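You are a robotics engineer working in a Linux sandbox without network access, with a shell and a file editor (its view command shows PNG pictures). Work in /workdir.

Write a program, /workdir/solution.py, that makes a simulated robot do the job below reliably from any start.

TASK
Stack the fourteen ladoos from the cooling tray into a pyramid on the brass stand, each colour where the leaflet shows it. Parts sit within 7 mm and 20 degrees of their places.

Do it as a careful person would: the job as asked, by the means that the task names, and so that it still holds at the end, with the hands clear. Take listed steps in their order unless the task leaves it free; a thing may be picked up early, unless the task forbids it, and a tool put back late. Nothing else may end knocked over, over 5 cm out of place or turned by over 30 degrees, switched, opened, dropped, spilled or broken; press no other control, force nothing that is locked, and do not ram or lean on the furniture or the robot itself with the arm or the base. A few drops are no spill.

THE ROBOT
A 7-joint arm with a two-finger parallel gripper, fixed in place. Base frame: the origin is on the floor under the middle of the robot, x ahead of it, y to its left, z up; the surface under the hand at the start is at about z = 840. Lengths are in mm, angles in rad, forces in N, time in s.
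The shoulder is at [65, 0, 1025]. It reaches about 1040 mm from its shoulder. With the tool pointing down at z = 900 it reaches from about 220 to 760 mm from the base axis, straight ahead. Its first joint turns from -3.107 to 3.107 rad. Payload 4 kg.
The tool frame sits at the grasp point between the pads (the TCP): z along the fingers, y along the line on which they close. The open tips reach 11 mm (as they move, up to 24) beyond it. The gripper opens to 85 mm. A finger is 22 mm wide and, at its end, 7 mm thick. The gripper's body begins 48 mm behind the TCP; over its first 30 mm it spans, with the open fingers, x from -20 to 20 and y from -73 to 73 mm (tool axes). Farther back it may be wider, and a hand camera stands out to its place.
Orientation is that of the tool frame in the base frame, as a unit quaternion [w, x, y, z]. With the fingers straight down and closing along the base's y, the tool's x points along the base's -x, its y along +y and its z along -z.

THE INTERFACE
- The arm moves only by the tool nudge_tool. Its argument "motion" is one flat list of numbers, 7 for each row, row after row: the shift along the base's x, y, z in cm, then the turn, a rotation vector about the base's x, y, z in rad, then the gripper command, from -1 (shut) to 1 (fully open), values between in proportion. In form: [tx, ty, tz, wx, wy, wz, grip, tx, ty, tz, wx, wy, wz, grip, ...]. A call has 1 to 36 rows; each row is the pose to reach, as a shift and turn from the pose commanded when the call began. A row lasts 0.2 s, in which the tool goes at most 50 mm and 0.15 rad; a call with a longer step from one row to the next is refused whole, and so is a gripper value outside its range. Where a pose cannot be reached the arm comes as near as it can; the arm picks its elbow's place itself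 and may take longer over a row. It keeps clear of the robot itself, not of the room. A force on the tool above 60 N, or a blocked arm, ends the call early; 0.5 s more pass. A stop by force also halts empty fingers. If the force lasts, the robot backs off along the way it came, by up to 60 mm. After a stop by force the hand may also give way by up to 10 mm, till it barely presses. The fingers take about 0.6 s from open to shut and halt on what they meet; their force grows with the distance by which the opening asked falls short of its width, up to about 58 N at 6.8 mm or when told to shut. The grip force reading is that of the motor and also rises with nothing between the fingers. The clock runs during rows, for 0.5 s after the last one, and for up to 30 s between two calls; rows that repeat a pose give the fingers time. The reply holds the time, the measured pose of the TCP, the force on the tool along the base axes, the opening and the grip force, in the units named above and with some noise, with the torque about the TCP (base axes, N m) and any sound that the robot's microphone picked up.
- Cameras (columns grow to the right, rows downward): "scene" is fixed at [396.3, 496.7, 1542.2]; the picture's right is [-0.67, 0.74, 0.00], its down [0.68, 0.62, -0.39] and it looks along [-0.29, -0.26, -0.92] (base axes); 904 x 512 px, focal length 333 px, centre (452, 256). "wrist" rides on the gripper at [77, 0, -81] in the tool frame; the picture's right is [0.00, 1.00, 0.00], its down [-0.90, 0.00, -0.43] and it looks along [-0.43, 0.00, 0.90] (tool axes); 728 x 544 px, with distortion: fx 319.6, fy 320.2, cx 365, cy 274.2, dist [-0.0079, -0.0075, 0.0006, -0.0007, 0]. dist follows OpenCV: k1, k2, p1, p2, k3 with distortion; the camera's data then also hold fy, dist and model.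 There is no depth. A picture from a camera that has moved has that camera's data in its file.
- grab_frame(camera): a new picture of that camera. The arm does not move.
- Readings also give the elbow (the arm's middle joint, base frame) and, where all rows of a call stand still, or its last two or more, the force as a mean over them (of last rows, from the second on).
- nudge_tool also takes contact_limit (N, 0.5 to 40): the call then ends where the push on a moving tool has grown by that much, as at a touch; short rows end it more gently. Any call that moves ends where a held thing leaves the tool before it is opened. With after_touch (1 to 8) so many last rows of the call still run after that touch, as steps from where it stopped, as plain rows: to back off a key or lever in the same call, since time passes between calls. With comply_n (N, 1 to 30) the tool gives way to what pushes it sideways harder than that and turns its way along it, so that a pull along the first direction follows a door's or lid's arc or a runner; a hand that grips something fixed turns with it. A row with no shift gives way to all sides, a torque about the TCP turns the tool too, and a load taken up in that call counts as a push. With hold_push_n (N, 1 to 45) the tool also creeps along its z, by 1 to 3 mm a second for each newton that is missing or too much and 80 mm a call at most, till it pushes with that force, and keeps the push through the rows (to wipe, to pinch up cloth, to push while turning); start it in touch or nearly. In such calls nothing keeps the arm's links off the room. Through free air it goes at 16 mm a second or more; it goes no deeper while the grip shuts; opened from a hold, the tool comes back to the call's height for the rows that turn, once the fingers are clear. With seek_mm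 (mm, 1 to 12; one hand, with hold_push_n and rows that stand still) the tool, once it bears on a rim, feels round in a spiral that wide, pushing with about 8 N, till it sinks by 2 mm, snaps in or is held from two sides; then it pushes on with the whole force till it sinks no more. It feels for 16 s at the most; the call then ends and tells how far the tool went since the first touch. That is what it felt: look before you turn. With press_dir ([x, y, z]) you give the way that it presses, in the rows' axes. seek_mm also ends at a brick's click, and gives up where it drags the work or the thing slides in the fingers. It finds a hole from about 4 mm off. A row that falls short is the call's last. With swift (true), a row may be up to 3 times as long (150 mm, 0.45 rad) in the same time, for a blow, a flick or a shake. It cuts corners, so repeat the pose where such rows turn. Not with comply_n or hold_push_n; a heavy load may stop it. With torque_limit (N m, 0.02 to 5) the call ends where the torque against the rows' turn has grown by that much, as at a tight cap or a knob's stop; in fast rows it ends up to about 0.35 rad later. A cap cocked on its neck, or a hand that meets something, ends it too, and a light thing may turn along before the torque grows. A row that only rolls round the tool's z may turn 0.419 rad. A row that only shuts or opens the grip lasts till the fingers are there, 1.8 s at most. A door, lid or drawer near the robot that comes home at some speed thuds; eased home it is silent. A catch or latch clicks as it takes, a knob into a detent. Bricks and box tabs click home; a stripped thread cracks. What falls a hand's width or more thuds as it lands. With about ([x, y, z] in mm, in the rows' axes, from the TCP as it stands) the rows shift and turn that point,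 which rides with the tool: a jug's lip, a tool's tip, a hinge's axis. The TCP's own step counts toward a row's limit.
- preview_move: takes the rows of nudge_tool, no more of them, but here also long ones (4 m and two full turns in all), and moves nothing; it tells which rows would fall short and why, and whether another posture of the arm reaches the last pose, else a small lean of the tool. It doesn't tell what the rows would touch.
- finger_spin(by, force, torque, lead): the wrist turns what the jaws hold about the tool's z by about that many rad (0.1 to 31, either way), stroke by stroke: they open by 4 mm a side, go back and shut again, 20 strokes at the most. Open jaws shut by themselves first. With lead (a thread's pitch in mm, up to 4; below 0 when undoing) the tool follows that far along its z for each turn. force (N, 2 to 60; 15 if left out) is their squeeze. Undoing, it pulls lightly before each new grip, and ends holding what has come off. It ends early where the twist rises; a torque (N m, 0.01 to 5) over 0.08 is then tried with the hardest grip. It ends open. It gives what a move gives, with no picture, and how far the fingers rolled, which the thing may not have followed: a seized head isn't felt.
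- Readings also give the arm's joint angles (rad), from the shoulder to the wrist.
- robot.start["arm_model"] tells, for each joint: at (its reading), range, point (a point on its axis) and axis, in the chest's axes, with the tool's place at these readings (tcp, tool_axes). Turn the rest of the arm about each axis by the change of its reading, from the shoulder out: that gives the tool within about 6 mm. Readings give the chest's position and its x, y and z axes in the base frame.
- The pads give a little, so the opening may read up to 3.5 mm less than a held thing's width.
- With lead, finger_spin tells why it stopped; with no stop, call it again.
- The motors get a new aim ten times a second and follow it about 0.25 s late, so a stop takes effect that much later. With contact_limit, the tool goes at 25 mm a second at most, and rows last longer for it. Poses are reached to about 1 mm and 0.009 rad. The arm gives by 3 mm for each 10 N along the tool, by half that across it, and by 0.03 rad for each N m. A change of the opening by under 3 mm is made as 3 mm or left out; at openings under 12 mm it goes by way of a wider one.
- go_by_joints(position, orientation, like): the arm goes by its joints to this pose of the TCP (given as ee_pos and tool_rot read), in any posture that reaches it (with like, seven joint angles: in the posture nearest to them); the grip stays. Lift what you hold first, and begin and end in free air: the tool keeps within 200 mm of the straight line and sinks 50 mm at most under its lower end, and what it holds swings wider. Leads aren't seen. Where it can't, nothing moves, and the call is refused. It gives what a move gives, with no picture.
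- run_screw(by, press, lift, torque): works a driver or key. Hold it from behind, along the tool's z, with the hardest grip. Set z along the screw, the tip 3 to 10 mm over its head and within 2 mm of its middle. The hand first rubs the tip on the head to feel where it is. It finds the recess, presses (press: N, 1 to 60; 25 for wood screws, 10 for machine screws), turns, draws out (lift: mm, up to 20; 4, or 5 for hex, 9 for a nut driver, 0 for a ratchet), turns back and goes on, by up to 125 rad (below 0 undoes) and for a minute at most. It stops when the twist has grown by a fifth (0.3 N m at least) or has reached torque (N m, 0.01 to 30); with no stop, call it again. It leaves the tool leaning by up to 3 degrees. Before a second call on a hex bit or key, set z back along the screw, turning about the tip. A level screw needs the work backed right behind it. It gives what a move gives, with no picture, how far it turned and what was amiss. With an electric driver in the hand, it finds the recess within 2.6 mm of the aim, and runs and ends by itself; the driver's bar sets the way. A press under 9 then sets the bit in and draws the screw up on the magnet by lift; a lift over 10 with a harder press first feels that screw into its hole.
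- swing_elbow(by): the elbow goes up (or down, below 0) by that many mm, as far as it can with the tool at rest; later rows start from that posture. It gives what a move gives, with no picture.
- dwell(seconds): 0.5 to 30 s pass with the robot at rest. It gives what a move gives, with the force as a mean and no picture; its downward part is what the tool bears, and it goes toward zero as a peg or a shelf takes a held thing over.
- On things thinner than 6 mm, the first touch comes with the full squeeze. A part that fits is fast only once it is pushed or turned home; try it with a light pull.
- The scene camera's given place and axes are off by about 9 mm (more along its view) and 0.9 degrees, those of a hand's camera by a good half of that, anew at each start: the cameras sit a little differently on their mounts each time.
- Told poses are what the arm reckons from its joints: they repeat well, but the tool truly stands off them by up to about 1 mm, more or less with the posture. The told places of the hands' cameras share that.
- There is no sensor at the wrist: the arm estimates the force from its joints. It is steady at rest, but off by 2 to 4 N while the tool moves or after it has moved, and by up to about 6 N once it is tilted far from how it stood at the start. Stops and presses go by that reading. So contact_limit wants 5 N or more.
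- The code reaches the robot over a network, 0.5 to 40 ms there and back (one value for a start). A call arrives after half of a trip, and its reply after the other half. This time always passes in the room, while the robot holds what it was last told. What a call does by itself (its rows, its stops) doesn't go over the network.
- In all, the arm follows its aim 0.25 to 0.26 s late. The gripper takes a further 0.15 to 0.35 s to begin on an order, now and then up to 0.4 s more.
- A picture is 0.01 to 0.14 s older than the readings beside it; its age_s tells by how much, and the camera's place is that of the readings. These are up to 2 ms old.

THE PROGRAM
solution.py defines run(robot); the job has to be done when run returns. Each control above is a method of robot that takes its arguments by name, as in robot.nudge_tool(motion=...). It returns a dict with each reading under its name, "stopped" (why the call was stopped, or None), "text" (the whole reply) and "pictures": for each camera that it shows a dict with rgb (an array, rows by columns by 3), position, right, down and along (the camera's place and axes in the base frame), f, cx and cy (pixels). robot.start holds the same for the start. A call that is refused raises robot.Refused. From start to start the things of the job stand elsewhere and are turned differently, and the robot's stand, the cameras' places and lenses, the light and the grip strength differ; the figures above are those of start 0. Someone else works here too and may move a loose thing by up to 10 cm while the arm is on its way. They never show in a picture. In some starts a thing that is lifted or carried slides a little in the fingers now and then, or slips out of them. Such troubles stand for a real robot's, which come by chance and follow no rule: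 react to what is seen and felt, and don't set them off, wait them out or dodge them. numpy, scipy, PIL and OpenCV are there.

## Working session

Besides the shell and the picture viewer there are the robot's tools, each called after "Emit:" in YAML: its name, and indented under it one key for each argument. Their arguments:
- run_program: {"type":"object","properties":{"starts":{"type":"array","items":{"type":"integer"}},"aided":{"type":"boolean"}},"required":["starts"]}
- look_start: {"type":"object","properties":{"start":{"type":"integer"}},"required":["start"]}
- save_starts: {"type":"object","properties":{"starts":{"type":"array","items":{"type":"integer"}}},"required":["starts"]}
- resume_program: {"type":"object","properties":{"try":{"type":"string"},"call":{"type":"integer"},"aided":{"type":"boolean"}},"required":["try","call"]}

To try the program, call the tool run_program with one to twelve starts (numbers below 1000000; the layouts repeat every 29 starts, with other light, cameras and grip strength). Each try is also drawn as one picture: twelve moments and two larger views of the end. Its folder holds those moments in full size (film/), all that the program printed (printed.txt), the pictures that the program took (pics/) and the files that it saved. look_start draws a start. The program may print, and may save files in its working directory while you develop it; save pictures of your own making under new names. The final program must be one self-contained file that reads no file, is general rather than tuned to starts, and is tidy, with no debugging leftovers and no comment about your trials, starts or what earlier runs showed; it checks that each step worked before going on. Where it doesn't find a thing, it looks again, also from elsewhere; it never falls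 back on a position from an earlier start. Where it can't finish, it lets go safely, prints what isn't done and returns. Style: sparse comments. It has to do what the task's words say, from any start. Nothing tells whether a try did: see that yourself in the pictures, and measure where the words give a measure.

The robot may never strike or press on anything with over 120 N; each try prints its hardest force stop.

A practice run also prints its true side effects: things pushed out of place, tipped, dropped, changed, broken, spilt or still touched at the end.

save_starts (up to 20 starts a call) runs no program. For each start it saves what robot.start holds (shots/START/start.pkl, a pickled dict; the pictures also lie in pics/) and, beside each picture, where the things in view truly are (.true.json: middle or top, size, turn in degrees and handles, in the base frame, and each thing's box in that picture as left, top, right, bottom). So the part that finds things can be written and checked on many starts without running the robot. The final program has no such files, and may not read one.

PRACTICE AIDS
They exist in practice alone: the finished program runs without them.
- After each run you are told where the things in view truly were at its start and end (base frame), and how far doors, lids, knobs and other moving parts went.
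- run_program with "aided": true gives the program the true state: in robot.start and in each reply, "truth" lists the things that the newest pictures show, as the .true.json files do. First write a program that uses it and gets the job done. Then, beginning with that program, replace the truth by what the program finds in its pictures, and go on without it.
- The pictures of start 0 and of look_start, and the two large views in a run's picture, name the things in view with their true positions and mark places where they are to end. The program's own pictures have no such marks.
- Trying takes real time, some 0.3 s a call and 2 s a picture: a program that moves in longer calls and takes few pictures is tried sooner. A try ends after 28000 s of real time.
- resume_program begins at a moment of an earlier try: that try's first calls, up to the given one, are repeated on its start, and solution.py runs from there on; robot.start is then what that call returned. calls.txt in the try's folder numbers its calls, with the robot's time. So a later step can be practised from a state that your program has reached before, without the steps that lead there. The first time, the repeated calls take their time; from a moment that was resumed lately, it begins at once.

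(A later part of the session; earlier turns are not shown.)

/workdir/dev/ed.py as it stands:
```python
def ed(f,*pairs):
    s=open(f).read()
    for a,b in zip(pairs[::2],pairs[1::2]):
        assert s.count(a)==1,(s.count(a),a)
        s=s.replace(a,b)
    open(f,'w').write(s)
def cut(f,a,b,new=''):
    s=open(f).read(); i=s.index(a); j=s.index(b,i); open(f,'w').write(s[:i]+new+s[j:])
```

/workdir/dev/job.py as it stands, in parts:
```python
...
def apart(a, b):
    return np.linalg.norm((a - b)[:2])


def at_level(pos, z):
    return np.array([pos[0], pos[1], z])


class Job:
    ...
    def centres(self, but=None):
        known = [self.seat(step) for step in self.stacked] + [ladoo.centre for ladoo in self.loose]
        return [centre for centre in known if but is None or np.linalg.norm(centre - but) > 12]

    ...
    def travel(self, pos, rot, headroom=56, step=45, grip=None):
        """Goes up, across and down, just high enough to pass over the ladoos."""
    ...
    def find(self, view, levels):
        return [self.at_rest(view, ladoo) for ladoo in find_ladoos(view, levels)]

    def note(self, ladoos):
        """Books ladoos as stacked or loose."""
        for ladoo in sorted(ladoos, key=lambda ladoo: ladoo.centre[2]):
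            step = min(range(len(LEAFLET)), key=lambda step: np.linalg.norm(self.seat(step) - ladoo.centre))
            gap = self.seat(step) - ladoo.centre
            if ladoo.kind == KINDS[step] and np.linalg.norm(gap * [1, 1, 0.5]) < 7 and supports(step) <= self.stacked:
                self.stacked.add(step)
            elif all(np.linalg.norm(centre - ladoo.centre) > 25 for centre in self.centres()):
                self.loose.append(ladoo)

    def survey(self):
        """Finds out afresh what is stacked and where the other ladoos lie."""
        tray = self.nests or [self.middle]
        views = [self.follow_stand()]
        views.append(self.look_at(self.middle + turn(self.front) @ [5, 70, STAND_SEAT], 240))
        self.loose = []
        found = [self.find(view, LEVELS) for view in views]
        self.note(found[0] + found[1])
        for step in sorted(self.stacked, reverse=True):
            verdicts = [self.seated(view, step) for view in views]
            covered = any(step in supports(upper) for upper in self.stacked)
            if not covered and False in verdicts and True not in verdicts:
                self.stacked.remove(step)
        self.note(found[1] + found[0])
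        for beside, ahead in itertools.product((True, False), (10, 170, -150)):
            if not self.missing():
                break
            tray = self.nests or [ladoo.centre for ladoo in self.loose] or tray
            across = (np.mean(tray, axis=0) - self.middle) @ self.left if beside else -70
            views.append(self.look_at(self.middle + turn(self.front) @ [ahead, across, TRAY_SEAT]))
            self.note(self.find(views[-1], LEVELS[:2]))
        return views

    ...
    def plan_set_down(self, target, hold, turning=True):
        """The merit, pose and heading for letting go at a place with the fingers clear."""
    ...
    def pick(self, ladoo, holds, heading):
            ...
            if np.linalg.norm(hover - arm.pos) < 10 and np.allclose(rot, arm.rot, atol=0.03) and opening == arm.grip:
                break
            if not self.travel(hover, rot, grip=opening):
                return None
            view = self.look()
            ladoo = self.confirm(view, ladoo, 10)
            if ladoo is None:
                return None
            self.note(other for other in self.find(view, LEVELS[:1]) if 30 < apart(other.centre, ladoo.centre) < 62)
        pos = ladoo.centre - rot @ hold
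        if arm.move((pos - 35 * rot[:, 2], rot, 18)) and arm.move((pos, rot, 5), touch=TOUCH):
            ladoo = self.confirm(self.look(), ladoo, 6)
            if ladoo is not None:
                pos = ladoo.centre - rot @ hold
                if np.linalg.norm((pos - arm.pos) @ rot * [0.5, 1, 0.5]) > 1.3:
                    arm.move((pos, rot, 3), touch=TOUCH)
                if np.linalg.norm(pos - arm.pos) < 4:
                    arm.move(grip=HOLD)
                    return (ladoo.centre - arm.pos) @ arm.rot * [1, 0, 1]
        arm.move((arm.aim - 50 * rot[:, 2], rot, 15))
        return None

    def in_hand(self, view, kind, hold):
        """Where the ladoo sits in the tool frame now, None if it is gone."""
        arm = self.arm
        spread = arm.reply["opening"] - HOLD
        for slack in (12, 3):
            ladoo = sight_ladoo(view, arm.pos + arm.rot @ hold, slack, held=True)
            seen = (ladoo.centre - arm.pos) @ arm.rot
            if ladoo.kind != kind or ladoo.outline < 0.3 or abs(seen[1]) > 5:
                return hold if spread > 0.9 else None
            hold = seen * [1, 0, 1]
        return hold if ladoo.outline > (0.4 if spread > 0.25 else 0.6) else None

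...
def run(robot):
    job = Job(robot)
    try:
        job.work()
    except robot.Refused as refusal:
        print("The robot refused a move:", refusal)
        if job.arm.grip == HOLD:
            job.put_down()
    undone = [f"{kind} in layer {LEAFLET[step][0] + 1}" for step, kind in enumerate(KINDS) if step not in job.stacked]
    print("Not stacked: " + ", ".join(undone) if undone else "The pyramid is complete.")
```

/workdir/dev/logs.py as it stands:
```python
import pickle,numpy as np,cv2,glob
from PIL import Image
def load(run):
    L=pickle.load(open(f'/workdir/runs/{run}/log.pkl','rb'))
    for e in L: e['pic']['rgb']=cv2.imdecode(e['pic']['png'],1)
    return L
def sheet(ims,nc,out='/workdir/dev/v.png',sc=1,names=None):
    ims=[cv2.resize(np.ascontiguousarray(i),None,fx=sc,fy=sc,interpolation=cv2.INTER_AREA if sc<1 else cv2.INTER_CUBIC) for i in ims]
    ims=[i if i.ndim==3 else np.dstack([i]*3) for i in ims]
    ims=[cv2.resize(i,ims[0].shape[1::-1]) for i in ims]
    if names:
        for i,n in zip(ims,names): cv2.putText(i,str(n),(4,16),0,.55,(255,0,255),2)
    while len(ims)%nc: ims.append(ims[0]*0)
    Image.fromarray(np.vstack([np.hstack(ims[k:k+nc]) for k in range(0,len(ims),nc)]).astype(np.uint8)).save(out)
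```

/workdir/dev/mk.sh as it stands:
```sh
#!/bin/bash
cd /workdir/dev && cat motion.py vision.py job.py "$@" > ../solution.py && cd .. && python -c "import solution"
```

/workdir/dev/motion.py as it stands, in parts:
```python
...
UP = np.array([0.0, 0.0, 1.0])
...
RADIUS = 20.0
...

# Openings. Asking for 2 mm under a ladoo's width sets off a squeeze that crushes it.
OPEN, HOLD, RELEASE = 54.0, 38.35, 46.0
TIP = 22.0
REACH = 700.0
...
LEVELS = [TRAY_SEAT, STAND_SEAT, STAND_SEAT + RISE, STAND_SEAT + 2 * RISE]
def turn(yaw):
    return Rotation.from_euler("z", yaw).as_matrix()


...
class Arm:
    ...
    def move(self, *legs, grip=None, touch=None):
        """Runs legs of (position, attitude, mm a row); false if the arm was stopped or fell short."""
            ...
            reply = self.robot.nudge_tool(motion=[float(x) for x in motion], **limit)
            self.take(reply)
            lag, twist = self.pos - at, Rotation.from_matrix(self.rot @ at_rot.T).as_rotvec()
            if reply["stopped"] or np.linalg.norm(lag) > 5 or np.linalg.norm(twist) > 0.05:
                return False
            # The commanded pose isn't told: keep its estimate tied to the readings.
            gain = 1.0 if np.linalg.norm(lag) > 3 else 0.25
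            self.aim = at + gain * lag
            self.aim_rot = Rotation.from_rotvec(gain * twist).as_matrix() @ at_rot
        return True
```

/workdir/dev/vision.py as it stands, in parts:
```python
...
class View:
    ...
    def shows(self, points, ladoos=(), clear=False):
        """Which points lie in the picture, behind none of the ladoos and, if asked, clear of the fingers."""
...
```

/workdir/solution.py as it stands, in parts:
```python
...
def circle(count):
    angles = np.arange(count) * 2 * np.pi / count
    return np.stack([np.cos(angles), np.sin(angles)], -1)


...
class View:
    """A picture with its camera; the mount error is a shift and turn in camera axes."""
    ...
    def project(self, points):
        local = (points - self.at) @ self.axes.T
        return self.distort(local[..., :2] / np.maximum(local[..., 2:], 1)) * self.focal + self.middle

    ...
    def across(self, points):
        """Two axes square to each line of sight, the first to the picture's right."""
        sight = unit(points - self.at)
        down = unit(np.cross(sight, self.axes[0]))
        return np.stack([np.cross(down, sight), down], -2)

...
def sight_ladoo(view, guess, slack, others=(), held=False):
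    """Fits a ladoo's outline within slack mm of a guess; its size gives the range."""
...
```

```bash
cd /workdir; ls runs; grep -n "HOLD" runs/014_start0/solution.py runs/015_start1/solution.py | head; for r in runs/00[4-9]* runs/01[0-3]*; do echo "== $r"; head -c 900 $r/printed.txt; done | cut -c1-220 | head -150
```

```text
002_start1
004_start7
005_start7
006_start7
007_start7
008_start7
009_start12
009_start5
009_start7
010_start12
010_start5
011_start12
011_start8
012_start12
012_start8
013_start16
013_start22
014_start0
014_start15
014_start16
014_start17
014_start22
014_start26
015_start1
015_start10
015_start11
015_start2
015_start3
015_start4
015_start6
015_start9
016_start13
016_start26
017_start18
017_start19
017_start24
017_start26
runs/014_start0/solution.py:17:OPEN, HOLD, RELEASE = 54.0, 38.35, 46.0
runs/014_start0/solution.py:198:            a.move(grip=HOLD); gf=a.reply['grasp_force']
runs/015_start1/solution.py:17:OPEN, HOLD, RELEASE = 54.0, 38.35, 46.0
runs/015_start1/solution.py:198:            a.move(grip=HOLD); gf=a.reply['grasp_force']
== runs/004_start7
dict_keys(['stopped', 'text', 'time_s', 'ee_pos', 'tool_rot', 'wrist_force', 'torque', 'opening', 'grasp_force', 'joint angles', 'elbow', 'chest position', 'chest axes', 'truth', 'pictures', 'arm_model'])
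time_s: 2.3
ee_pos: [499.8, -98.7, 1048.8]
tool_rot: [0.0, 0.0, 1.0, 0.0]
wrist_force: [2.4, 1.1, -2.7]
torque: [-0.23, 0.49, 0.03]
opening: 85.1
grasp_force: 0.0
joint angles: [-0.749, 0.466, -0.836, 1.403, 0.344, 1.422, 3.058]
elbow: [191.1, -131.2, 1403.0]
joints allow a turn about the tool's z of: [6.283, -0.524]
chest position: [-0.1, 0.1, 1025.0]
chest axes: [[1.0, 0.0, 0.0], [0.0, 1.0, 0.0], [0.0, 0.0, 1.0]]
dict_keys(['stopped', 'text', 'time_s', 'ee_pos', 'tool_rot', 'wrist_force', 'torque', 'opening', 'grasp_force', 'joint angles', 'elbow', "joints allow a turn about the tool's z of", 'chest position', 'chest axes', 'trut
taken
[{'name': 'date== runs/005_start7
 t 1.3 cmd [420. -20. 960.] pos [419.3, -19.8, 960.1] F [2.7, -0.4, -1.8] g 40 open 40.0 gf 0.0
 t 2.5 cmd [420. -20. 875.] pos [420.3, -19.9, 874.4] F [2.5, 0.6, -3.1] g 40 open 40.0 gf 0.1
 t 3.8 cmd [420. -20. 875.] pos [420.5, -20.0, 875.5] F [1.6, 1.3, -3.0] g 40 open 40.0 gf 0.1
STOP stopped in row 9: the force on the tool changed by as much as was asked; the commanded pose now lies on the row's line, as far along as the tool got
touch t 6.0 cmd [420.  -20.4 862.4] pos [420.0, -20.4, 862.4] F [2.4, -0.3, -1.7] g 40 open 40.0 gf 0.1
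time_s: 6.0
ee_pos: [420.0, -20.4, 862.4]
tool_rot: [0.001, -0.001, 1.0, 0.0]
wrist_force: [2.4, -0.3, -1.7]
torque: [0.07, 0.41, 0.15]
opening: 40.0
grasp_force: 0.1
joint angles: [-0.51, 0.466, -0.602, 2.046, 0.387, 0.738, 2.808]
elbow: [219.0, -96.2, 1402.0]
joints allow a turn about the tool's z of: [6.283, -1.047]
chest position: [-0.1, 0.1, 1025.0]== runs/006_start7
[ 399.6 -639.9 1386.2] [-0.0367  0.7889 -0.6134]
 t 4.0 cmd [ 430. -260. 1150.] pos [430.1, -259.8, 1149.7] F [2.9, 0.1, -1.7] g 54 open 54.5 gf 0.1
 t 7.1 cmd [ 430. -260. 1150.] pos [430.2, -259.7, 1149.9] F [1.7, -0.2, -1.3] g 54 open 54.5 gf 0.1
 t 10.2 cmd [ 430. -260. 1150.] pos [429.8, -260.0, 1149.7] F [1.1, -0.2, -3.4] g 54 open 54.5 gf 0.0
[-0.419, 0.34, 0.323, 1.121, -0.112, 1.696, -0.857]
would fall short: row 1 (row 1: joint 4 at its end (1 is at the shoulder); short by 95.0 mm and 0.0 rad; no clear posture reaches the last pose from here; it does with the tool turned by [0.0, -0.524, 0.0] rad about the 
{'stopped': None, 'text': 'every row is in reach', 'every row is in reach': '', 'pictures': {}}
== runs/007_start7
STOP stopped in row 6: the held thing left the tool; the commanded pose is now the measured one
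grip t 12.3 cmd [498.9  80.8 880.2] pos [498.9, 80.8, 880.2] F [1.3, -0.1, -2.3] g 38 open 46.7 gf 2.4
lift t 13.4 cmd [499.  81. 904.] pos [498.6, 80.7, 904.5] F [0.2, 0.4, -4.4] g 38 open 40.0 gf 3.6
grip t 23.4 cmd [495. 151. 880.] pos [494.6, 150.1, 880.8] F [2.4, -0.2, -1.4] g 37 open 38.4 gf 3.2
lift t 24.5 cmd [495. 151. 904.] pos [495.9, 151.8, 904.3] F [1.4, 0.0, -1.8] g 37 open 38.4 gf 3.1
grip t 34.9 cmd [635.  88. 880.] pos [634.9, 88.0, 879.5] F [0.6, -0.1, -2.5] g 36 open 39.6 gf 12.8
lift t 36.1 cmd [635.  88. 904.] pos [634.9, 88.4, 904.4] F [2.0, -0.7, -3.0] g 36 open 39.6 gf 12.7
grip t 45.8 cmd [563. 155. 880.] pos [563.0, 155.4, 880.1] F [-0.3, 0.6, -0.8] g 37.5 open 40.0 gf 6.0
lift t 46.9 cmd [563. 155. 904.] pos [563.5, 155.3, 904.3] F [1.4, 1.2, -3.1] g 37.5 open 40.0 g== runs/008_start7
[499.  81. 864.]
45 [(9.9, 45.3, 0.1)]
38 [(11.0, 39.6, 45.3), (12.0, 40.0, 4.3), (13.0, 40.0, 3.6)]
45 [(14.1, 45.3, 0.1)]
38 [(15.2, 40.0, 5.0), (16.3, 40.0, 5.2), (17.3, 40.0, 4.3)]
54 [(18.4, 54.1, 0.0)]
38 [(19.5, 40.0, 4.8), (20.5, 40.0, 4.8), (21.5, 40.0, 4.2)]
54 [(22.6, 54.1, 0.0)]
38.5 [(24.1, 40.0, 1.7), (25.1, 40.0, 1.5), (26.2, 40.0, 2.2)]
[495. 151. 864.]
40 [(32.1, 40.5, 0.1), (33.1, 40.5, 0.0), (34.1, 40.5, 0.1)]
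44 [(35.4, 44.4, 0.0)]
39 [(36.5, 39.6, 0.4), (37.5, 39.6, 0.1), (38.5, 39.6, 0.3)]
44 [(39.4, 44.4, 0.2)]
38 [(40.5, 38.0, 4.8), (41.5, 38.0, 4.7), (42.5, 38.0, 5.1)]
44 [(43.6, 43.9, 0.0)]
37 [(44.8, 38.4, 3.0), (45.8, 38.4, 2.8), (46.8, 38.4, 3.0)]
44 [(47.9, 43.7, 0.0)]
36 [(49.0, 37.5, 5.7), (50.0, 37.5, 5.2), (51.0, 37.5, 5.3)]
44 [(52.1, 43.9, 0.1)]
35 [(53.2, 37.5, 7.0), (54.2, 37.5, 7.4), (55.3, 37.5, 7.3)]
44 [(56.4, 44.4, 0.1)]
33 [(57.5, 36.8, 12.5), == runs/009_start12
mode 2
almond besan ladoo
42 [(9.9, 42.5, 0.1, None), (10.6, 42.5, 0.0, None), (11.4, 42.5, 0.0, None)]
39 [(12.6, 40.0, 1.1, None), (13.3, 40.0, 0.7, None), (14.0, 40.0, 1.1, None)]
38 [(15.1, 40.0, 7.4, None), (15.8, 40.0, 7.5, None), (16.6, 40.0, 7.1, None)]
38 [(19.3, 40.0, 5.8, None), (20.0, 40.0, 5.4, None), (20.7, 40.0, 5.6, None)]
date and nut ladoo
42 [(26.9, 42.0, 0.1, None), (27.6, 42.0, 0.0, None), (28.3, 42.0, 0.0, None)]
39 [(29.6, 39.2, 0.7, None), (30.3, 39.2, 0.3, None), (31.0, 39.2, 0.4, None)]
38 [(31.7, 39.2, 1.1, None), (32.4, 39.2, 0.8, None), (33.1, 39.2, 0.9, None)]
38 [(36.1, 38.7, 1.7, None), (36.8, 38.7, 1.2, None), (37.5, 38.7, 1.5, None)]
almond besan ladoo
42 [(43.8, 42.5, 0.0, None), (44.5, 42.5, 0.1, None), (45.2, 42.5, 0.1, None)]
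39 [(46.5, 40.0, 1.0, None), (47.2, 40.0, 1.0, None), (47.9, 40.0, 0.8, None)]
38 [(49.9, 40.0, 14.8, 'STOP'), (50.6, 40.0, 5.== runs/009_start5
mode 2
almond besan ladoo
42 [(10.3, 42.5, 0.2, None), (11.0, 42.5, 0.0, None), (11.8, 42.5, 0.0, None)]
39 [(13.0, 40.0, 0.9, None), (13.7, 40.0, 1.0, None), (14.5, 40.0, 1.3, None)]
38 [(15.9, 40.0, 7.1, None), (16.6, 40.0, 7.1, None), (17.4, 40.0, 7.0, None)]
38 [(20.4, 40.0, 5.6, None), (21.1, 40.0, 5.5, None), (21.9, 40.0, 5.6, None)]
almond besan ladoo
42 [(27.9, 42.0, 0.1, None), (28.7, 42.0, 0.0, None), (29.4, 42.0, 0.1, None)]
39 [(30.6, 40.0, 2.7, None), (31.4, 40.0, 1.9, None), (32.1, 40.0, 1.6, None)]
38 [(33.8, 40.0, 6.8, None), (34.5, 40.0, 6.5, None), (35.2, 40.0, 6.8, None)]
38 [(38.2, 40.0, 5.8, None), (39.0, 40.0, 5.7, None), (39.7, 40.0, 6.0, None)]
date and nut ladoo
42 [(46.0, 42.0, 0.1, None), (46.7, 42.0, 0.1, None), (47.5, 42.0, 0.0, None)]
39 [(48.7, 39.2, 0.9, None), (49.4, 39.2, 0.9, None), (50.2, 39.2, 0.8, None)]
38 [(50.9, 39.2, 0.9, None), (51.6, 39.2, 0.9,== runs/009_start7
mode 2
almond besan ladoo
42 [(10.1, 42.3, 0.0, None), (10.8, 42.3, 0.0, None), (11.5, 42.3, 0.0, None)]
39 [(12.7, 40.0, 1.1, None), (13.4, 40.0, 1.5, None), (14.2, 40.0, 0.8, None)]
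38 [(15.9, 40.0, 5.3, None), (16.6, 40.0, 5.3, None), (17.3, 40.0, 4.7, None)]
38 [(20.0, 40.0, 4.7, None), (20.7, 40.0, 5.3, None), (21.4, 40.0, 5.0, None)]
almond besan ladoo
42 [(27.9, 42.1, 0.1, None), (28.6, 42.1, 0.0, None), (29.4, 42.1, 0.0, None)]
39 [(30.6, 40.0, 1.5, None), (31.3, 40.0, 1.5, None), (32.0, 40.0, 1.6, None)]
38 [(33.4, 40.0, 6.7, None), (34.1, 40.0, 6.6, None), (34.8, 40.0, 6.4, None)]
38 [(38.1, 40.0, 5.8, None), (38.8, 40.0, 5.8, None), (39.5, 40.0, 5.6, None)]
date and nut ladoo
42 [(45.8, 42.1, 0.1, None), (46.5, 42.1, 0.1, None), (47.3, 42.1, 0.0, None)]
39 [(48.5, 39.1, 1.0, None), (49.2, 39.1, 0.6, None), (49.9, 39.1, 1.0, None)]
38 [(51.0, 38.9, 1.4, None), (51.7, 38.9, 1.4,== runs/010_start12
crush t 134.7 cmd [478.  121.7 880. ] pos [478.1, 121.9, 879.2] F [-1.4, -0.6, -1.1] g 0 open 17.6 gf 52.6
(False, 54, 38.5) [4.0, 2.3, 2.4, 2.2, 3.1, 2.3, 1.8, 1.7, 2.4, 2.4, 2.4, 2.0, 1.5, 2.3, 2.1, 2.3]
(False, 54, 38) [4.5, 3.8, 3.6, 3.2, 4.9, 3.9, 4.1, 4.0, 3.7, 3.9, 3.4, 4.1, 3.2, 3.5, 4.4, '[(40.0, 19.3), (40.0, 9.5)]']
(False, 44, 38.5) [1.7, 1.9, 1.6, 2.1, 1.5, 2.2, 1.8, 1.3, 1.5, 1.9, 2.2, 1.7, 1.2, 2.1, 2.1, 2.4]
(False, 44, 39) [0.8, 0.8, 1.3, 1.1, 1.0, 0.6, 0.7, 0.6, 0.8, 0.9, 1.0, 1.1, 0.9, 0.5, 0.9, 0.9]
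(False, 54, 37.5) [6.1, 6.8, 6.2, 6.4, 6.9, 6.3, 6.6, 6.6, 6.6, 6.7, 6.1, 6.0, 6.3, 7.3, 6.7, 6.6]
(True, 54, 38.5) [0.9, 0.8, 0.0, 0.0]
(True, 54, 38) [2.1, '[(35.2, 29.9), (38.5, 0.1)]', 0.0, 0.1]
(True, 44, 38.5) [1.5, 0.0, 0.1, 0.1]
(True, 44, 39) [0.5, 0.1, 0.0, 0.0]
(True, 54, 37.5) [2.3, 0.0, 0.1, 0.1]
== runs/010_start5
crush t 203.1 cmd [494.  141.9 880. ] pos [493.8, 141.4, 880.2] F [0.2, 0.0, 0.0] g 0 open 18.0 gf 38.5
(False, 54, 38.5) [3.8, 2.0, 1.9, 2.8, 2.2, 2.2, 2.0, 2.6, 2.9, 1.9, 2.2, 2.4, 2.2, 2.3, 2.9, 2.2]
(False, 54, 38) [4.6, 4.2, '[(40.0, 4.8), (40.0, 4.4)]', '[(39.5, 51.9), (40.0, 6.4)]', 4.1, '[(40.0, 51.0), (40.0, 4.1)]', '[(39.5, 51.2), (40.0, 5.8)]', 3.7, 4.1, 4.2, 4.0, 4.2, 3.5, '[(40.0, 2.4), (46.0, 0.0)]', 3.9, 
(False, 44, 38.5) [2.2, 2.2, 1.7, 2.5, 1.7, 4.4, 1.9, 1.7, 1.8, 1.7, 1.7, 1.8, 1.8, 4.5, 1.5, 1.5]
(False, 44, 39) [0.9, 1.1, 1.5, 0.7, 1.4, 2.0, 1.0, 1.1, 1.2, 0.5, 1.1, 1.0, 0.6, 2.1, 1.1, 0.4]
(False, 54, 37.5) [6.7, 6.7, 6.5, 6.7, 6.6, 7.6, 6.5, 7.2, 6.3, 6.5, 6.7, 6.9, 6.7, 7.5, 6.8, 7.3]
(True, 54, 38.5) [1.3, 0.7, 1.3, 1.0]
(True, 54, 38) [2.2, 2.6, 1.7, 1.7]
(True, 44, 38.5) [1.3, 1.2, 1.8, 2.1]
(True, 44, 39) [0.6, 1.0, 1.6, 1.2]
(True, 54, 37.5) [6.9, 5.6, 6== runs/011_start12
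(True, 38.5) 1.4 0.8 0.8
(True, 37.5) 1.8 2.8 [(37.6, 0.0), (37.6, 0.1)]
(True, 37.25) 3.6 [(37.6, 0.1), (37.6, 0.0)]
(True, 37) 3.5
(True, 36.75) 4.5
(True, 36.5) 4.7
(True, 36.25) 4.4
(True, 36) 5.0
(True, 35.5) [(36.1, 0.1), (36.1, 0.0)]
```

```bash
cd /workdir/dev && python - <<'E'
from ed import *
ed('motion.py','''# Openings. Asking for 2 mm under a ladoo's width sets off a squeeze that crushes it.
OPEN, HOLD, RELEASE = 54.0, 38.35, 46.0
''','''# Openings. Ladoos crumble, so the hold is only just under their width.
OPEN, RELEASE = 54.0, 46.0
HOLD = {"besan": 38.6, "coconut": 38.6, "saffron": 38.6, "date": 38.35}
''')
ed('job.py','''                if np.linalg.norm(pos - arm.pos) < 4:
                    arm.move(grip=HOLD)
                    return (ladoo.centre - arm.pos) @ arm.rot * [1, 0, 1]
        arm.move((arm.aim - 50 * rot[:, 2], rot, 15))
        return None
''','''                if np.linalg.norm(pos - arm.pos) < 4 and arm.close(HOLD[ladoo.kind]):
                    return (ladoo.centre - arm.pos) @ arm.rot * [1, 0, 1]
                arm.move(grip=opening)
        arm.move((arm.aim - 50 * rot[:, 2], rot, 15))
        return None
''','spread = arm.reply["opening"] - HOLD\n','spread = arm.reply["opening"] - HOLD[kind]\n',
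'if job.arm.grip == HOLD:','if job.arm.grip < RELEASE:')
ed('motion.py','''            self.aim_rot = Rotation.from_rotvec(gain * twist).as_matrix() @ at_rot
        return True
''','''            self.aim_rot = Rotation.from_rotvec(gain * twist).as_matrix() @ at_rot
        return True

    def close(self, grip):
        """Closes on a ladoo; false if the fingers don't come down to its width."""
        for _ in range(3):
            if self.move(grip=grip) and self.reply["opening"] < 2 * RADIUS + 1.5:
                return True
        return False
''')
E
cat > inject.py <<'E'


_dl=Job.deliver
_N=[0]
PLAN={}
def _deliver(s,kind,hold,target):
    _N[0]+=1
    what=PLAN.get(_N[0])
    if what:
        frac,h=what; a=s.arm; g=a.grip
        p=a.aim+h*UP
        if frac==0: a.move((p,a.aim_rot,20))
        else:
            _,pos,rot,_=s.plan_set_down(target,hold)
            q=a.aim+frac*(pos-a.aim); top=max(a.aim[2],pos[2])+h
            s.travel(at_level(q,top),rot,headroom=52+hold[2],step=30)
        a.move(grip=46); a.move(grip=g)
        print('INJECT',_N[0],kind,what,a.pos.round(),a.reply['text'].split('\n')[-1][:0])
    return _dl(s,kind,hold,target)
Job.deliver=_deliver
E
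cat > p1.py <<'E'
PLAN.update({2:(0,25),4:(0.55,45),7:(1,28),11:(0,50)})
E
./mk.sh hooks.py inject.py p1.py
```

```text
(no output)
```

Emit:
run_program:
  starts: [14,20]
  aided: true

```text
start 14: the program ran to its end; ended at 448 s after 298 calls; force stops 0; side effects: none; picture: runs/018_start14/film.png
truly, at the start (base frame, mm): date and nut ladoo middle [397.0, 604.0, 864.0], turned 92.0 degrees; almond besan ladoo middle [351.0, 657.0, 864.0], turned -18.0 degrees; date and nut ladoo middle [449.0, 649.0, 864.0], turned 53.0 degrees; almond besan ladoo middle [289.0, 418.0, 864.0], turned -124.0 degrees; almond besan ladoo middle [403.0, 702.0, 864.0], turned 58.0 degrees; almond besan ladoo middle [197.0, 523.0, 864.0], turned 162.0 degrees; date and nut ladoo middle [243.0, 471.0, 864.0], turned -38.0 degrees; almond besan ladoo middle [295.0, 515.0, 864.0], turned 164.0 degrees; date and nut ladoo middle [346.0, 560.0, 864.0], turned 26.0 degrees; coconut rava ladoo middle [300.0, 613.0, 864.0], turned 38.0 degrees; almond besan ladoo middle [443.0, 552.0, 864.0], turned -110.0 degrees; almond besan ladoo middle [341.0, 462.0, 864.0], turned 66.0 degrees; coconut rava ladoo middle [249.0, 568.0, 864.0], turned -93.0 degrees; saffron boondi ladoo middle [392.0, 507.0, 864.0], turned 93.0 degrees; steel sugar bowl middle [608.0, 170.0, 871.0], turned -45.0 degrees; square brass sweet stand middle [460.0, 318.0, 852.0], turned -45.0 degrees
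truly, at the end (base frame, mm): date and nut ladoo middle [460.0, 254.0, 876.0], turned 76.0 degrees; almond besan ladoo middle [491.0, 318.0, 899.0], turned -56.0 degrees; date and nut ladoo middle [395.0, 318.0, 876.0], turned -6.0 degrees; almond besan ladoo middle [427.0, 318.0, 900.0], turned 73.0 degrees; almond besan ladoo middle [427.0, 286.0, 876.0], turned -111.0 degrees; date and nut ladoo middle [524.0, 318.0, 876.0], turned 2.0 degrees; almond besan ladoo middle [427.0, 350.0, 876.0], turned 119.0 degrees; date and nut ladoo middle [460.0, 383.0, 876.0], turned 80.0 degrees; coconut rava ladoo middle [459.0, 286.0, 900.0], turned 93.0 degrees; almond besan ladoo middle [491.0, 285.0, 876.0], turned -83.0 degrees; almond besan ladoo middle [492.0, 351.0, 876.0], turned 69.0 degrees; coconut rava ladoo middle [459.0, 350.0, 900.0], turned 145.0 degrees; saffron boondi ladoo middle [460.0, 318.0, 923.0], turned 109.0 degrees; square brass sweet stand middle [460.0, 318.0, 852.0], turned -45.0 degrees; steel sugar bowl middle [608.0, 170.0, 871.0], turned -45.0 degrees; long steel cooling tray middle [346.0, 560.0, 846.0], turned -49.0 degrees
INJECT 2 date (0, 25) [244. 470. 904.] 
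[16 t71] in_hand date [-0.3 -0.  14.3] -> None open 38.8
[16 t74] deliver False
[20 t86] survey views 4 stacked [0] loose 13 missing {} astray ['besan[351.1 656.9 860. ] o0.95 p1.00', 'date[397.5 603.5 860. ] o0.95 p0.97']
INJECT 4 date (0.55, 45) [408. 462. 936.] 
[28 t126] in_hand date [-0.  -0.  14.2] -> None open 38.0
[28 t130] deliver False
[32 t141] survey views 4 stacked [0, 1] loose 13 missing {} astray ['date[404.2 431.1 864. ] o0.73 p0.95', 'besan[217.9 507.9 881.7] o0.59 p1.00', 'besan[444.4 550.4 860. ] o0.93 p1.00']
INJECT 7 besan (1, 28) [491. 282. 921.] 
[43 t200] in_hand besan [ 4.5 -0.  16.7] -> None open 38.4
[43 t204] deliver False
[44 t205] agreement 0.88
[44 t205] agreement 0.88
[47 t213] survey views 4 stacked [0, 1, 2, 3, 4] loose 9 missing {} astray ['besan[351.1 656.6 860. ] o0.95 p1.00', 'date[397.5 603.1 860. ] o0.95 p0.97', 'coconut[299.1 612.1 860. ] o0.73 p1.00']
INJECT 11 date (0, 50) [445. 642. 928.] 
[62 t293] in_hand date [ 3.7 -0.  14.7] -> None open 38.8
[62 t297] deliver False
[66 t306] survey views 4 stacked [0, 1, 2, 3, 4, 5, 6, 7] loose 7 missing {} astray ['besan[505.3 336.2 860. ] o0.68 p0.99']
[66 t306] plan_grasp cost 2699 hold [ 4.   0.  18.5] open 46 [-75.   0. 172.]
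[66 t306] pick None open 45.6 f 0.0
[70 t318] survey views 4 stacked [0, 1, 2, 3, 4, 5, 6, 7] loose 6 missing {} astray []
The pyramid is complete.
cpu 39 pics 95

start 20: the program ran to its end; ended at 472 s after 314 calls; force stops 0; side effects: none; picture: runs/018_start20/film.png
truly, at the start (base frame, mm): date and nut ladoo middle [382.0, 573.0, 864.0], turned 95.0 degrees; almond besan ladoo middle [333.0, 623.0, 864.0], turned -14.0 degrees; date and nut ladoo middle [431.0, 620.0, 864.0], turned 57.0 degrees; almond besan ladoo middle [285.0, 380.0, 864.0], turned -120.0 degrees; almond besan ladoo middle [382.0, 670.0, 864.0], turned 62.0 degrees; almond besan ladoo middle [187.0, 480.0, 864.0], turned 165.0 degrees; date and nut ladoo middle [236.0, 430.0, 864.0], turned -35.0 degrees; almond besan ladoo middle [285.0, 478.0, 864.0], turned 167.0 degrees; date and nut ladoo middle [333.0, 525.0, 864.0], turned 29.0 degrees; coconut rava ladoo middle [285.0, 575.0, 864.0], turned 41.0 degrees; almond besan ladoo middle [431.0, 523.0, 864.0], turned -107.0 degrees; almond besan ladoo middle [334.0, 428.0, 864.0], turned 70.0 degrees; coconut rava ladoo middle [236.0, 528.0, 864.0], turned -89.0 degrees; saffron boondi ladoo middle [382.0, 475.0, 864.0], turned 96.0 degrees; steel sugar bowl middle [608.0, 170.0, 871.0], turned -45.0 degrees; steel raisin bowl middle [711.0, 11.0, 860.0], turned -45.0 degrees
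truly, at the end (base frame, mm): date and nut ladoo middle [460.0, 254.0, 876.0], turned 91.0 degrees; almond besan ladoo middle [492.0, 318.0, 899.0], turned -50.0 degrees; date and nut ladoo middle [395.0, 318.0, 876.0], turned 12.0 degrees; almond besan ladoo middle [427.0, 318.0, 900.0], turned -14.0 degrees; almond besan ladoo middle [427.0, 286.0, 876.0], turned -151.0 degrees; date and nut ladoo middle [460.0, 383.0, 876.0], turned 61.0 degrees; almond besan ladoo middle [427.0, 350.0, 876.0], turned 168.0 degrees; date and nut ladoo middle [524.0, 318.0, 876.0], turned 29.0 degrees; coconut rava ladoo middle [459.0, 286.0, 900.0], turned -51.0 degrees; almond besan ladoo middle [491.0, 285.0, 876.0], turned 179.0 degrees; almond besan ladoo middle [492.0, 351.0, 876.0], turned 70.0 degrees; coconut rava ladoo middle [459.0, 350.0, 900.0], turned 145.0 degrees; saffron boondi ladoo middle [460.0, 318.0, 923.0], turned 67.0 degrees; square brass sweet stand middle [460.0, 318.0, 852.0], turned -45.0 degrees; steel sugar bowl middle [608.0, 170.0, 871.0], turned -45.0 degrees; long steel cooling tray middle [334.0, 525.0, 846.0], turned -45.0 degrees
INJECT 2 date (0, 25) [335. 524. 904.] 
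[14 t67] in_hand date [-0.1  0.  14.3] -> None open 37.9
[14 t70] deliver False
[18 t82] survey views 4 stacked [0] loose 13 missing {} astray ['date[432.7 621.  860. ] o0.96 p0.90', 'besan[382.4 671.  860. ] o0.95 p1.00', 'besan[333.3 622.5 860. ] o0.93 p1.00']
INJECT 4 date (0.55, 45) [360. 403. 936.] 
[27 t125] in_hand date [ 0.3 -0.  14.5] -> None open 38.8
[27 t128] deliver False
[31 t140] survey views 4 stacked [0, 1] loose 13 missing {} astray ['date[328.4 387.2 864. ] o0.68 p0.97', 'date[535.7 302.  860.1] o0.59 p0.96']
[32 t145] confirm date[535.7 302.  860.1] o0.59 p0.96 -> None
[32 t145] pick None open 53.6 f 0.0
[36 t155] survey views 4 stacked [0, 1] loose 12 missing {} astray ['date[328.3 387.9 864. ] o0.72 p0.98', 'coconut[285.  575.7 860. ] o0.89 p1.00', 'date[432.7 620.6 860. ] o0.96 p0.90', 'besan[382.8 670.7 860. ] o0.94 p1.00', 'besan[333.7 622.3 860. ] o0.94 p1.00']
INJECT 7 besan (1, 28) [492. 282. 919.] 
[49 t219] in_hand besan [ 4.5  0.  14. ] -> None open 38.8
[49 t222] deliver False
[50 t224] agreement 0.88
[50 t224] agreement 0.88
[53 t232] survey views 4 stacked [0, 1, 2, 3, 4] loose 9 missing {} astray ['date[432.  620.5 860. ] o0.97 p0.88', 'besan[333.1 621.9 860. ] o0.91 p1.00']
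INJECT 11 date (0, 50) [427. 614. 930.] 
[69 t314] in_hand date [ 4.9 -0.  16.9] -> None open 38.8
[69 t318] deliver False
[73 t328] survey views 4 stacked [0, 1, 2, 3, 4, 5, 6, 7] loose 8 missing {} astray ['date[432.2 620.8 860. ] o0.98 p0.91', 'date[537.2 300.2 860. ] o0.58 p0.97', 'besan[502.2 265.3 860.2] o0.69 p0.99']
[73 t328] plan_grasp cost 4650 hold [-4.   0.  18.5] open 46 [ -90.   10. -172.]
[73 t328] pick None open 45.6 f 0.1
[77 t338] survey views 4 stacked [0, 1, 2, 3, 4, 5, 6, 7] loose 6 missing {} astray ['besan[382.9 670.8 860. ] o0.95 p1.00', 'besan[333.9 622.3 860. ] o0.94 p1.00']
The pyramid is complete.
cpu 47 pics 103
```

```bash
cd /workdir/dev && python - <<'E'
from ed import *
ed('job.py','''    def note(self, ladoos):
        """Books ladoos as stacked or loose."""
''','''    def note(self, view, ladoos):
        """Books a view's ladoos as stacked or loose, unless they are known already."""
''','''            elif all(np.linalg.norm(centre - ladoo.centre) > 25 for centre in self.centres()):
                self.loose.append(ladoo)
''','''            elif view.shows(ladoo.centre, self.centres()) and all(
                    np.linalg.norm(centre - ladoo.centre) > 32 for centre in self.centres()):
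                self.loose.append(ladoo)
''','''        found = [self.find(view, LEVELS) for view in views]
        self.note(found[0] + found[1])
''','''        found = [(view, self.find(view, LEVELS)) for view in views]
        for view, ladoos in found:
            self.note(view, ladoos)
''','''        self.note(found[1] + found[0])
''','''        for view, ladoos in found:
            self.note(view, ladoos)
''','self.note(self.find(views[-1], LEVELS[:2]))','self.note(views[-1], self.find(views[-1], LEVELS[:2]))',
'''            self.note(other for other in self.find(view, LEVELS[:1]) if 30 < apart(other.centre, ladoo.centre) < 62)
''','''            near = [other for other in self.find(view, LEVELS[:1]) if 30 < apart(other.centre, ladoo.centre) < 62]
            self.note(view, near)
''')
E
cat > inject.py <<'E'


_dl=Job.deliver
_N=[0]
PLAN={}
def _deliver(s,kind,hold,target):
    _N[0]+=1
    what=PLAN.get(_N[0]); a=s.arm; g=a.grip
    if what: print('INJECT',_N[0],kind,what)
    if what and what[0]=='drop':
        _,frac,h,off=what
        p=a.aim+h*UP
        if frac==0: a.move((p,a.aim_rot,20))
        else:
            _,pos,rot,_=s.plan_set_down(target,hold)
            q=a.aim+frac*(pos-a.aim)+turn(s.yaw)@np.array([*off,0]); top=max(a.aim[2],pos[2])+h
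            s.travel(at_level(q,top),rot,headroom=52+hold[2],step=30)
        a.move(grip=46); a.move(grip=g)
    if what and what[0]=='stand':
        old=(target-s.middle)@turn(s.yaw)
        s.middle=s.middle+np.array([*what[1],0]); s.yaw+=np.radians(what[2]); target=s.middle+turn(s.yaw)@old
    r=_dl(s,kind,hold,target)
    if what and what[0]=='tray':
        d=np.array([*what[1],0]); s.loose=[l._replace(centre=l.centre+d) for l in s.loose]; s.nests=[n+d for n in s.nests]
    return r
Job.deliver=_deliver
E
cat > p1.py <<'E'
PLAN.update({2:('drop',1,12,(-45,45)),5:('stand',(45,-30),12),7:('tray',(-35,20)),12:('drop',1,25,(-10,-14)),15:('stand',(-12,10),-5)})
E
./mk.sh hooks.py inject.py p1.py
```

```text
(no output)
```

Emit:
run_program:
  starts: [21,23]
  aided: true

```text
start 21: the program ran to its end; ended at 465 s after 308 calls; force stops 0; side effects: none; picture: runs/019_start21/film.png
truly, at the start (base frame, mm): date and nut ladoo middle [345.0, 642.0, 864.0], turned 101.0 degrees; almond besan ladoo middle [291.0, 686.0, 864.0], turned -8.0 degrees; date and nut ladoo middle [388.0, 694.0, 864.0], turned 63.0 degrees; almond besan ladoo middle [269.0, 440.0, 864.0], turned -114.0 degrees; almond besan ladoo middle [334.0, 739.0, 864.0], turned 68.0 degrees; almond besan ladoo middle [161.0, 529.0, 864.0], turned 171.0 degrees; date and nut ladoo middle [215.0, 484.0, 864.0], turned -28.0 degrees; almond besan ladoo middle [259.0, 537.0, 864.0], turned 173.0 degrees; date and nut ladoo middle [302.0, 589.0, 864.0], turned 35.0 degrees; coconut rava ladoo middle [248.0, 634.0, 864.0], turned 48.0 degrees; almond besan ladoo middle [399.0, 597.0, 864.0], turned -101.0 degrees; almond besan ladoo middle [313.0, 492.0, 864.0],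 turned 76.0 degrees; coconut rava ladoo middle [204.0, 581.0, 864.0], turned -83.0 degrees; saffron boondi ladoo middle [356.0, 545.0, 864.0], turned 102.0 degrees; square brass sweet stand middle [424.0, 354.0, 852.0], turned -45.0 degrees; long steel cooling tray middle [302.0, 589.0, 846.0], turned -39.0 degrees
truly, at the end (base frame, mm): date and nut ladoo middle [424.0, 289.0, 876.0], turned 102.0 degrees; almond besan ladoo middle [456.0, 354.0, 899.0], turned -64.0 degrees; date and nut ladoo middle [360.0, 354.0, 876.0], turned 5.0 degrees; almond besan ladoo middle [456.0, 386.0, 876.0], turned -95.0 degrees; almond besan ladoo middle [391.0, 354.0, 900.0], turned 63.0 degrees; almond besan ladoo middle [391.0, 322.0, 876.0], turned -143.0 degrees; date and nut ladoo middle [489.0, 354.0, 876.0], turned -52.0 degrees; almond besan ladoo middle [456.0, 321.0, 876.0], turned 171.0 degrees; date and nut ladoo middle [424.0, 418.0, 876.0], turned 48.0 degrees; coconut rava ladoo middle [424.0, 322.0, 899.0], turned 135.0 degrees; almond besan ladoo middle [391.0, 386.0, 876.0], turned -140.0 degrees; coconut rava ladoo middle [424.0, 386.0, 900.0], turned -55.0 degrees; saffron boondi ladoo middle [424.0, 354.0, 923.0], turned 107.0 degrees; square brass sweet stand middle [424.0, 354.0, 852.0], turned -45.0 degrees; steel sugar bowl middle [573.0, 205.0, 871.0], turned -45.0 degrees; long steel cooling tray middle [302.0, 589.0, 846.0], turned -39.0 degrees
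INJECT 2 date ('drop', 1, 12, (-45, 45))
[15] short [424.6 353.6 906.5] [424.3 354.1 902.9]
[15] short [487.9 355.5 915.2] [487.9 355.  918.9]
[15 t70] in_hand date [ 0.1 -0.  14.4] -> None open 38.7
[15 t74] deliver False
[16 t77] agreement 0.89
[16 t77] agreement 0.89
[19 t85] survey views 4 stacked [0] loose 13 missing {} astray ['date[424.7 353.5 876. ] o0.76 p0.98']
[26 t115] survey views 4 stacked [0] loose 13 missing {} astray ['besan[165.  520.5 860. ] o0.60 p0.84']
INJECT 5 date ('stand', (45, -30), 12)
[34 t152] in_hand date [ 0.2 -0.  14.5] -> [0.4 0.  4.7] open 38.7
[34 t152] agreement 0.25
[35 t159] STOP stopped in row 10: the force on the tool changed by as much as was asked; the commanded pose now lies on the row's line, as far along as the tool got [269.1 438.6 875.3] [0.0, -3.4, -0.1] [268.2 437.3 868.4]
[35 t162] deliver False
[36 t166] agreement 0.27
[40 t176] survey views 4 stacked [0, 1] loose 12 missing {} astray ['besan[289.4 686.1 860. ] o0.93 p1.00']
INJECT 7 besan ('tray', (-35, 20))
[49 t219] confirm besan[364.4 618.3 864. ] o0.90 p1.00 -> None
[49 t219] pick None open 54.0 f 0.0
[53 t230] survey views 4 stacked [0, 1, 2, 3] loose 10 missing {} astray ['saffron[353. 543. 864.] o0.86 p0.99', 'besan[256.8 533.7 864. ] o0.81 p1.00', 'besan[160.2 524.2 864. ] o0.66 p1.00', 'coconut[202.2 578.5 864. ] o0.68 p1.00', 'coconut[246.4 633.6 864. ] o0.83 p1.00', 'date[387.9 694.9 864. ] o0.94 p0.98', 'date[345.2 642.  864. ] o0.94 p0.98', 'besan[400.1 598.2 864. ] o0.91 p1.00', 'besan[333.3 737.9 864. ] o0.90 p1.00', 'besan[290.9 685.3 864. ] o0.91 p1.00']
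INJECT 12 date ('drop', 1, 25, (-10, -14))
[72 t334] in_hand date [ 3.8 -0.  14.5] -> [ 6.5 -0.  39.7] open 38.0
INJECT 15 coconut ('stand', (-12, 10), -5)
[84 t403] agreement 0.72
[86 t413] agreement 0.60
[90 t422] survey views 4 stacked [0, 1, 2, 3, 4, 5, 6, 7, 8, 9, 10, 11] loose 2 missing {} astray ['saffron[353.1 542.6 864. ] o0.85 p0.99', 'besan[332.8 737.9 864. ] o0.91 p1.00']
The pyramid is complete.
cpu 40 pics 99

start 23: the program ran to its end; ended at 455 s after 311 calls; force stops 0; side effects: none; picture: runs/019_start23/film.png
truly, at the start (base frame, mm): date and nut ladoo middle [377.0, 627.0, 864.0], turned 92.0 degrees; almond besan ladoo middle [331.0, 679.0, 864.0], turned -17.0 degrees; date and nut ladoo middle [428.0, 672.0, 864.0], turned 54.0 degrees; almond besan ladoo middle [271.0, 439.0, 864.0], turned -123.0 degrees; almond besan ladoo middle [382.0, 724.0, 864.0], turned 59.0 degrees; almond besan ladoo middle [178.0, 544.0, 864.0], turned 162.0 degrees; date and nut ladoo middle [224.0, 491.0, 864.0], turned -38.0 degrees; almond besan ladoo middle [275.0, 536.0, 864.0], turned 164.0 degrees; date and nut ladoo middle [326.0, 582.0, 864.0], turned 26.0 degrees; coconut rava ladoo middle [280.0, 634.0, 864.0], turned 39.0 degrees; almond besan ladoo middle [423.0, 574.0, 864.0], turned -110.0 degrees; almond besan ladoo middle [322.0, 484.0, 864.0], turned 67.0 degrees; coconut rava ladoo middle [229.0, 589.0, 864.0], turned -92.0 degrees; saffron boondi ladoo middle [372.0, 529.0, 864.0], turned 93.0 degrees; steel sugar bowl middle [573.0, 205.0, 871.0], turned -45.0 degrees; steel raisin bowl middle [675.0, 46.0, 860.0], turned -45.0 degrees
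truly, at the end (base frame, mm): date and nut ladoo middle [424.0, 289.0, 876.0], turned 88.0 degrees; almond besan ladoo middle [456.0, 354.0, 899.0], turned -27.0 degrees; date and nut ladoo middle [360.0, 354.0, 876.0], turned 14.0 degrees; almond besan ladoo middle [392.0, 353.0, 900.0], turned 61.0 degrees; almond besan ladoo middle [392.0, 321.0, 876.0], turned -145.0 degrees; date and nut ladoo middle [489.0, 354.0, 876.0], turned -113.0 degrees; almond besan ladoo middle [391.0, 385.0, 876.0], turned 166.0 degrees; date and nut ladoo middle [424.0, 418.0, 876.0], turned 67.0 degrees; coconut rava ladoo middle [424.0, 386.0, 900.0], turned 13.0 degrees; almond besan ladoo middle [457.0, 321.0, 876.0], turned -112.0 degrees; almond besan ladoo middle [456.0, 386.0, 876.0], turned 73.0 degrees; coconut rava ladoo middle [424.0, 321.0, 900.0], turned -30.0 degrees; saffron boondi ladoo middle [424.0, 354.0, 923.0], turned 70.0 degrees; square brass sweet stand middle [424.0, 354.0, 852.0], turned -45.0 degrees; steel sugar bowl middle [573.0, 205.0, 871.0], turned -45.0 degrees; long steel cooling tray middle [326.0, 582.0, 846.0], turned -48.0 degrees
INJECT 2 date ('drop', 1, 12, (-45, 45))
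[14 t69] in_hand date [-0.8 -0.  14.8] -> None open 38.1
[14 t72] deliver False
[15 t76] agreement 0.89
[15 t76] agreement 0.89
[18 t83] survey views 4 stacked [0] loose 13 missing {} astray ['date[424.7 353.3 876. ] o0.79 p0.98', 'besan[329.8 679.5 860. ] o0.96 p1.00', 'date[325.5 581.  860. ] o0.95 p0.98', 'date[377.  626.5 860. ] o0.94 p0.97']
[25 t112] survey views 4 stacked [0] loose 13 missing {} astray []
INJECT 5 date ('stand', (45, -30), 12)
[33 t148] in_hand date [-0.5  0.  14.3] -> [-5.5 -0.  12.8] open 39.2
[33 t148] agreement 0.27
[34 t151] in_hand date [-5.5 -0.  12.8] -> [-0.4 -0.   3.3] open 39.2
[34 t155] STOP stopped in row 11: the force on the tool changed by as much as was asked; the commanded pose now lies on the row's line, as far along as the tool got [321.8 483.6 873.7] [-0.4, 0.9, 1.9] [321.4 482.8 867.8]
[34 t158] deliver False
[35 t162] agreement 0.27
[39 t171] survey views 4 stacked [0, 1] loose 12 missing {} astray ['besan[329.8 679.5 860. ] o0.96 p1.00', 'date[377.  626.6 860. ] o0.94 p0.96']
INJECT 7 besan ('tray', (-35, 20))
[48 t213] confirm besan[387.9 594.6 864. ] o0.93 p1.00 -> None
[48 t213] pick None open 54.0 f 0.1
[52 t223] survey views 4 stacked [0, 1, 2, 3] loose 10 missing {} astray ['saffron[371.9 528.6 864. ] o0.89 p0.99', 'besan[275.  535.8 864. ] o0.82 p1.00', 'besan[178.1 543.  864. ] o0.66 p1.00', 'coconut[228.3 589.  864. ] o0.67 p1.00', 'date[377.6 626.5 860. ] o0.96 p0.95', 'besan[330.3 679.3 860. ] o0.91 p1.00', 'date[428.  671.7 864. ] o0.92 p0.85', 'besan[381.5 724.  864. ] o0.93 p1.00', 'besan[423.5 574.3 864. ] o0.91 p1.00', 'coconut[279.8 634.1 864. ] o0.80 p1.00']
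INJECT 12 date ('drop', 1, 25, (-10, -14))
[73 t327] in_hand date [ 3.1 -0.  14.4] -> None open 38.9
[73 t330] deliver False
[74 t332] agreement 0.88
[74 t332] agreement 0.88
[77 t340] survey views 4 stacked [0, 1, 2, 3, 4, 5, 6, 7, 8] loose 5 missing {} astray ['saffron[371.9 528.6 864. ] o0.87 p0.99', 'coconut[228.1 588.2 864. ] o0.65 p1.00', 'besan[331.  679.2 860. ] o0.95 p1.00', 'besan[382.1 723.3 864. ] o0.92 p1.00', 'coconut[280.9 633.7 864. ] o0.75 p1.00']
INJECT 15 coconut ('stand', (-12, 10), -5)
[88 t395] agreement 0.72
[90 t405] agreement 0.60
[94 t413] survey views 4 stacked [0, 1, 2, 3, 4, 5, 6, 7, 8, 9, 10, 11] loose 2 missing {} astray ['saffron[373.1 529.3 864. ] o0.88 p0.98', 'besan[381.  724.1 864. ] o0.92 p1.00']
The pyramid is complete.
cpu 45 pics 103
```

```bash
cd /workdir/dev && cat > t1.py <<'E'
import sys; sys.path.insert(0,'/workdir')
from logs import *
from solution import *
ims=[];names=[]
for run,ks in (('019_start21',(34,35,72)),('019_start23',(33,34,14))):
    L=load(run)
    for k in ks:
        e=L[k]; v=View(e['pic'],e['mount']); im=e['pic']['rgb'].copy()
        tr=[np.array(t['centre']) for t in e['truth'] if t['name'].endswith('ladoo')]
        c=min(tr,key=lambda c:np.linalg.norm(c-e['pos']))
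        print(run,k,e['tag'],'true hold',((c-e['pos'])@e['rot']).round(1))
        hold=np.array([0,0,14.4])
        for slack in (12,3):
            l=sight_ladoo(v,e['pos']+e['rot']@hold,slack,held=True); hold=(l.centre-e['pos'])@e['rot']; print('  ',l.kind,hold.round(1),round(l.outline,2),round(l.purity,2)); hold=hold*[1,0,1]
        for p in v.project(l.centre+20.3*circle(40)@v.across(l.centre)): cv2.circle(im,tuple(p.round().astype(int)),1,(255,0,255),-1)
        ims.append(im[170:470,200:530]);names.append(f'{run[-2:]} {k}')
sheet(ims,3,sc=1.4,names=names)
E
python t1.py
```

```text
019_start21 34 _deliver/deliver true hold [-0.2  0.1  5.7]
   date [0.2 0.1 4.9] 0.86 0.98
   date [0.5 0.  4.7] 0.86 0.99
019_start21 35 _deliver/deliver true hold [0.3 0.1 4.3]
   date [-0.2  0.2  4.3] 0.89 0.98
   date [0.4 0.2 3.8] 0.89 0.99
019_start21 72 _deliver/deliver true hold [ 4.4  0.1 42.3]
   date [ 5.8 -3.2 15.8] 0.18 0.51
   date [ 9.9 -0.3 14.8] 0.35 0.59
019_start23 33 _deliver/deliver true hold [1.2 0.2 2.8]
   date [-4.9 -0.1 11.7] 0.68 0.98
   date [-5.1 -0.2 12. ] 0.68 0.98
019_start23 34 _deliver/deliver true hold [0.6 0.4 3.3]
   date [-3.9 -0.2 10.1] 0.69 0.98
   date [-0.3 -0.2  3.2] 0.91 0.97
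019_start23 14 _deliver/deliver true hold [-45.9  -0.7  41.6]
   besan [-10.4  -0.5  13.5] 0.25 0.87
   besan [-17.2   0.5  18.8] 0.44 0.89
```

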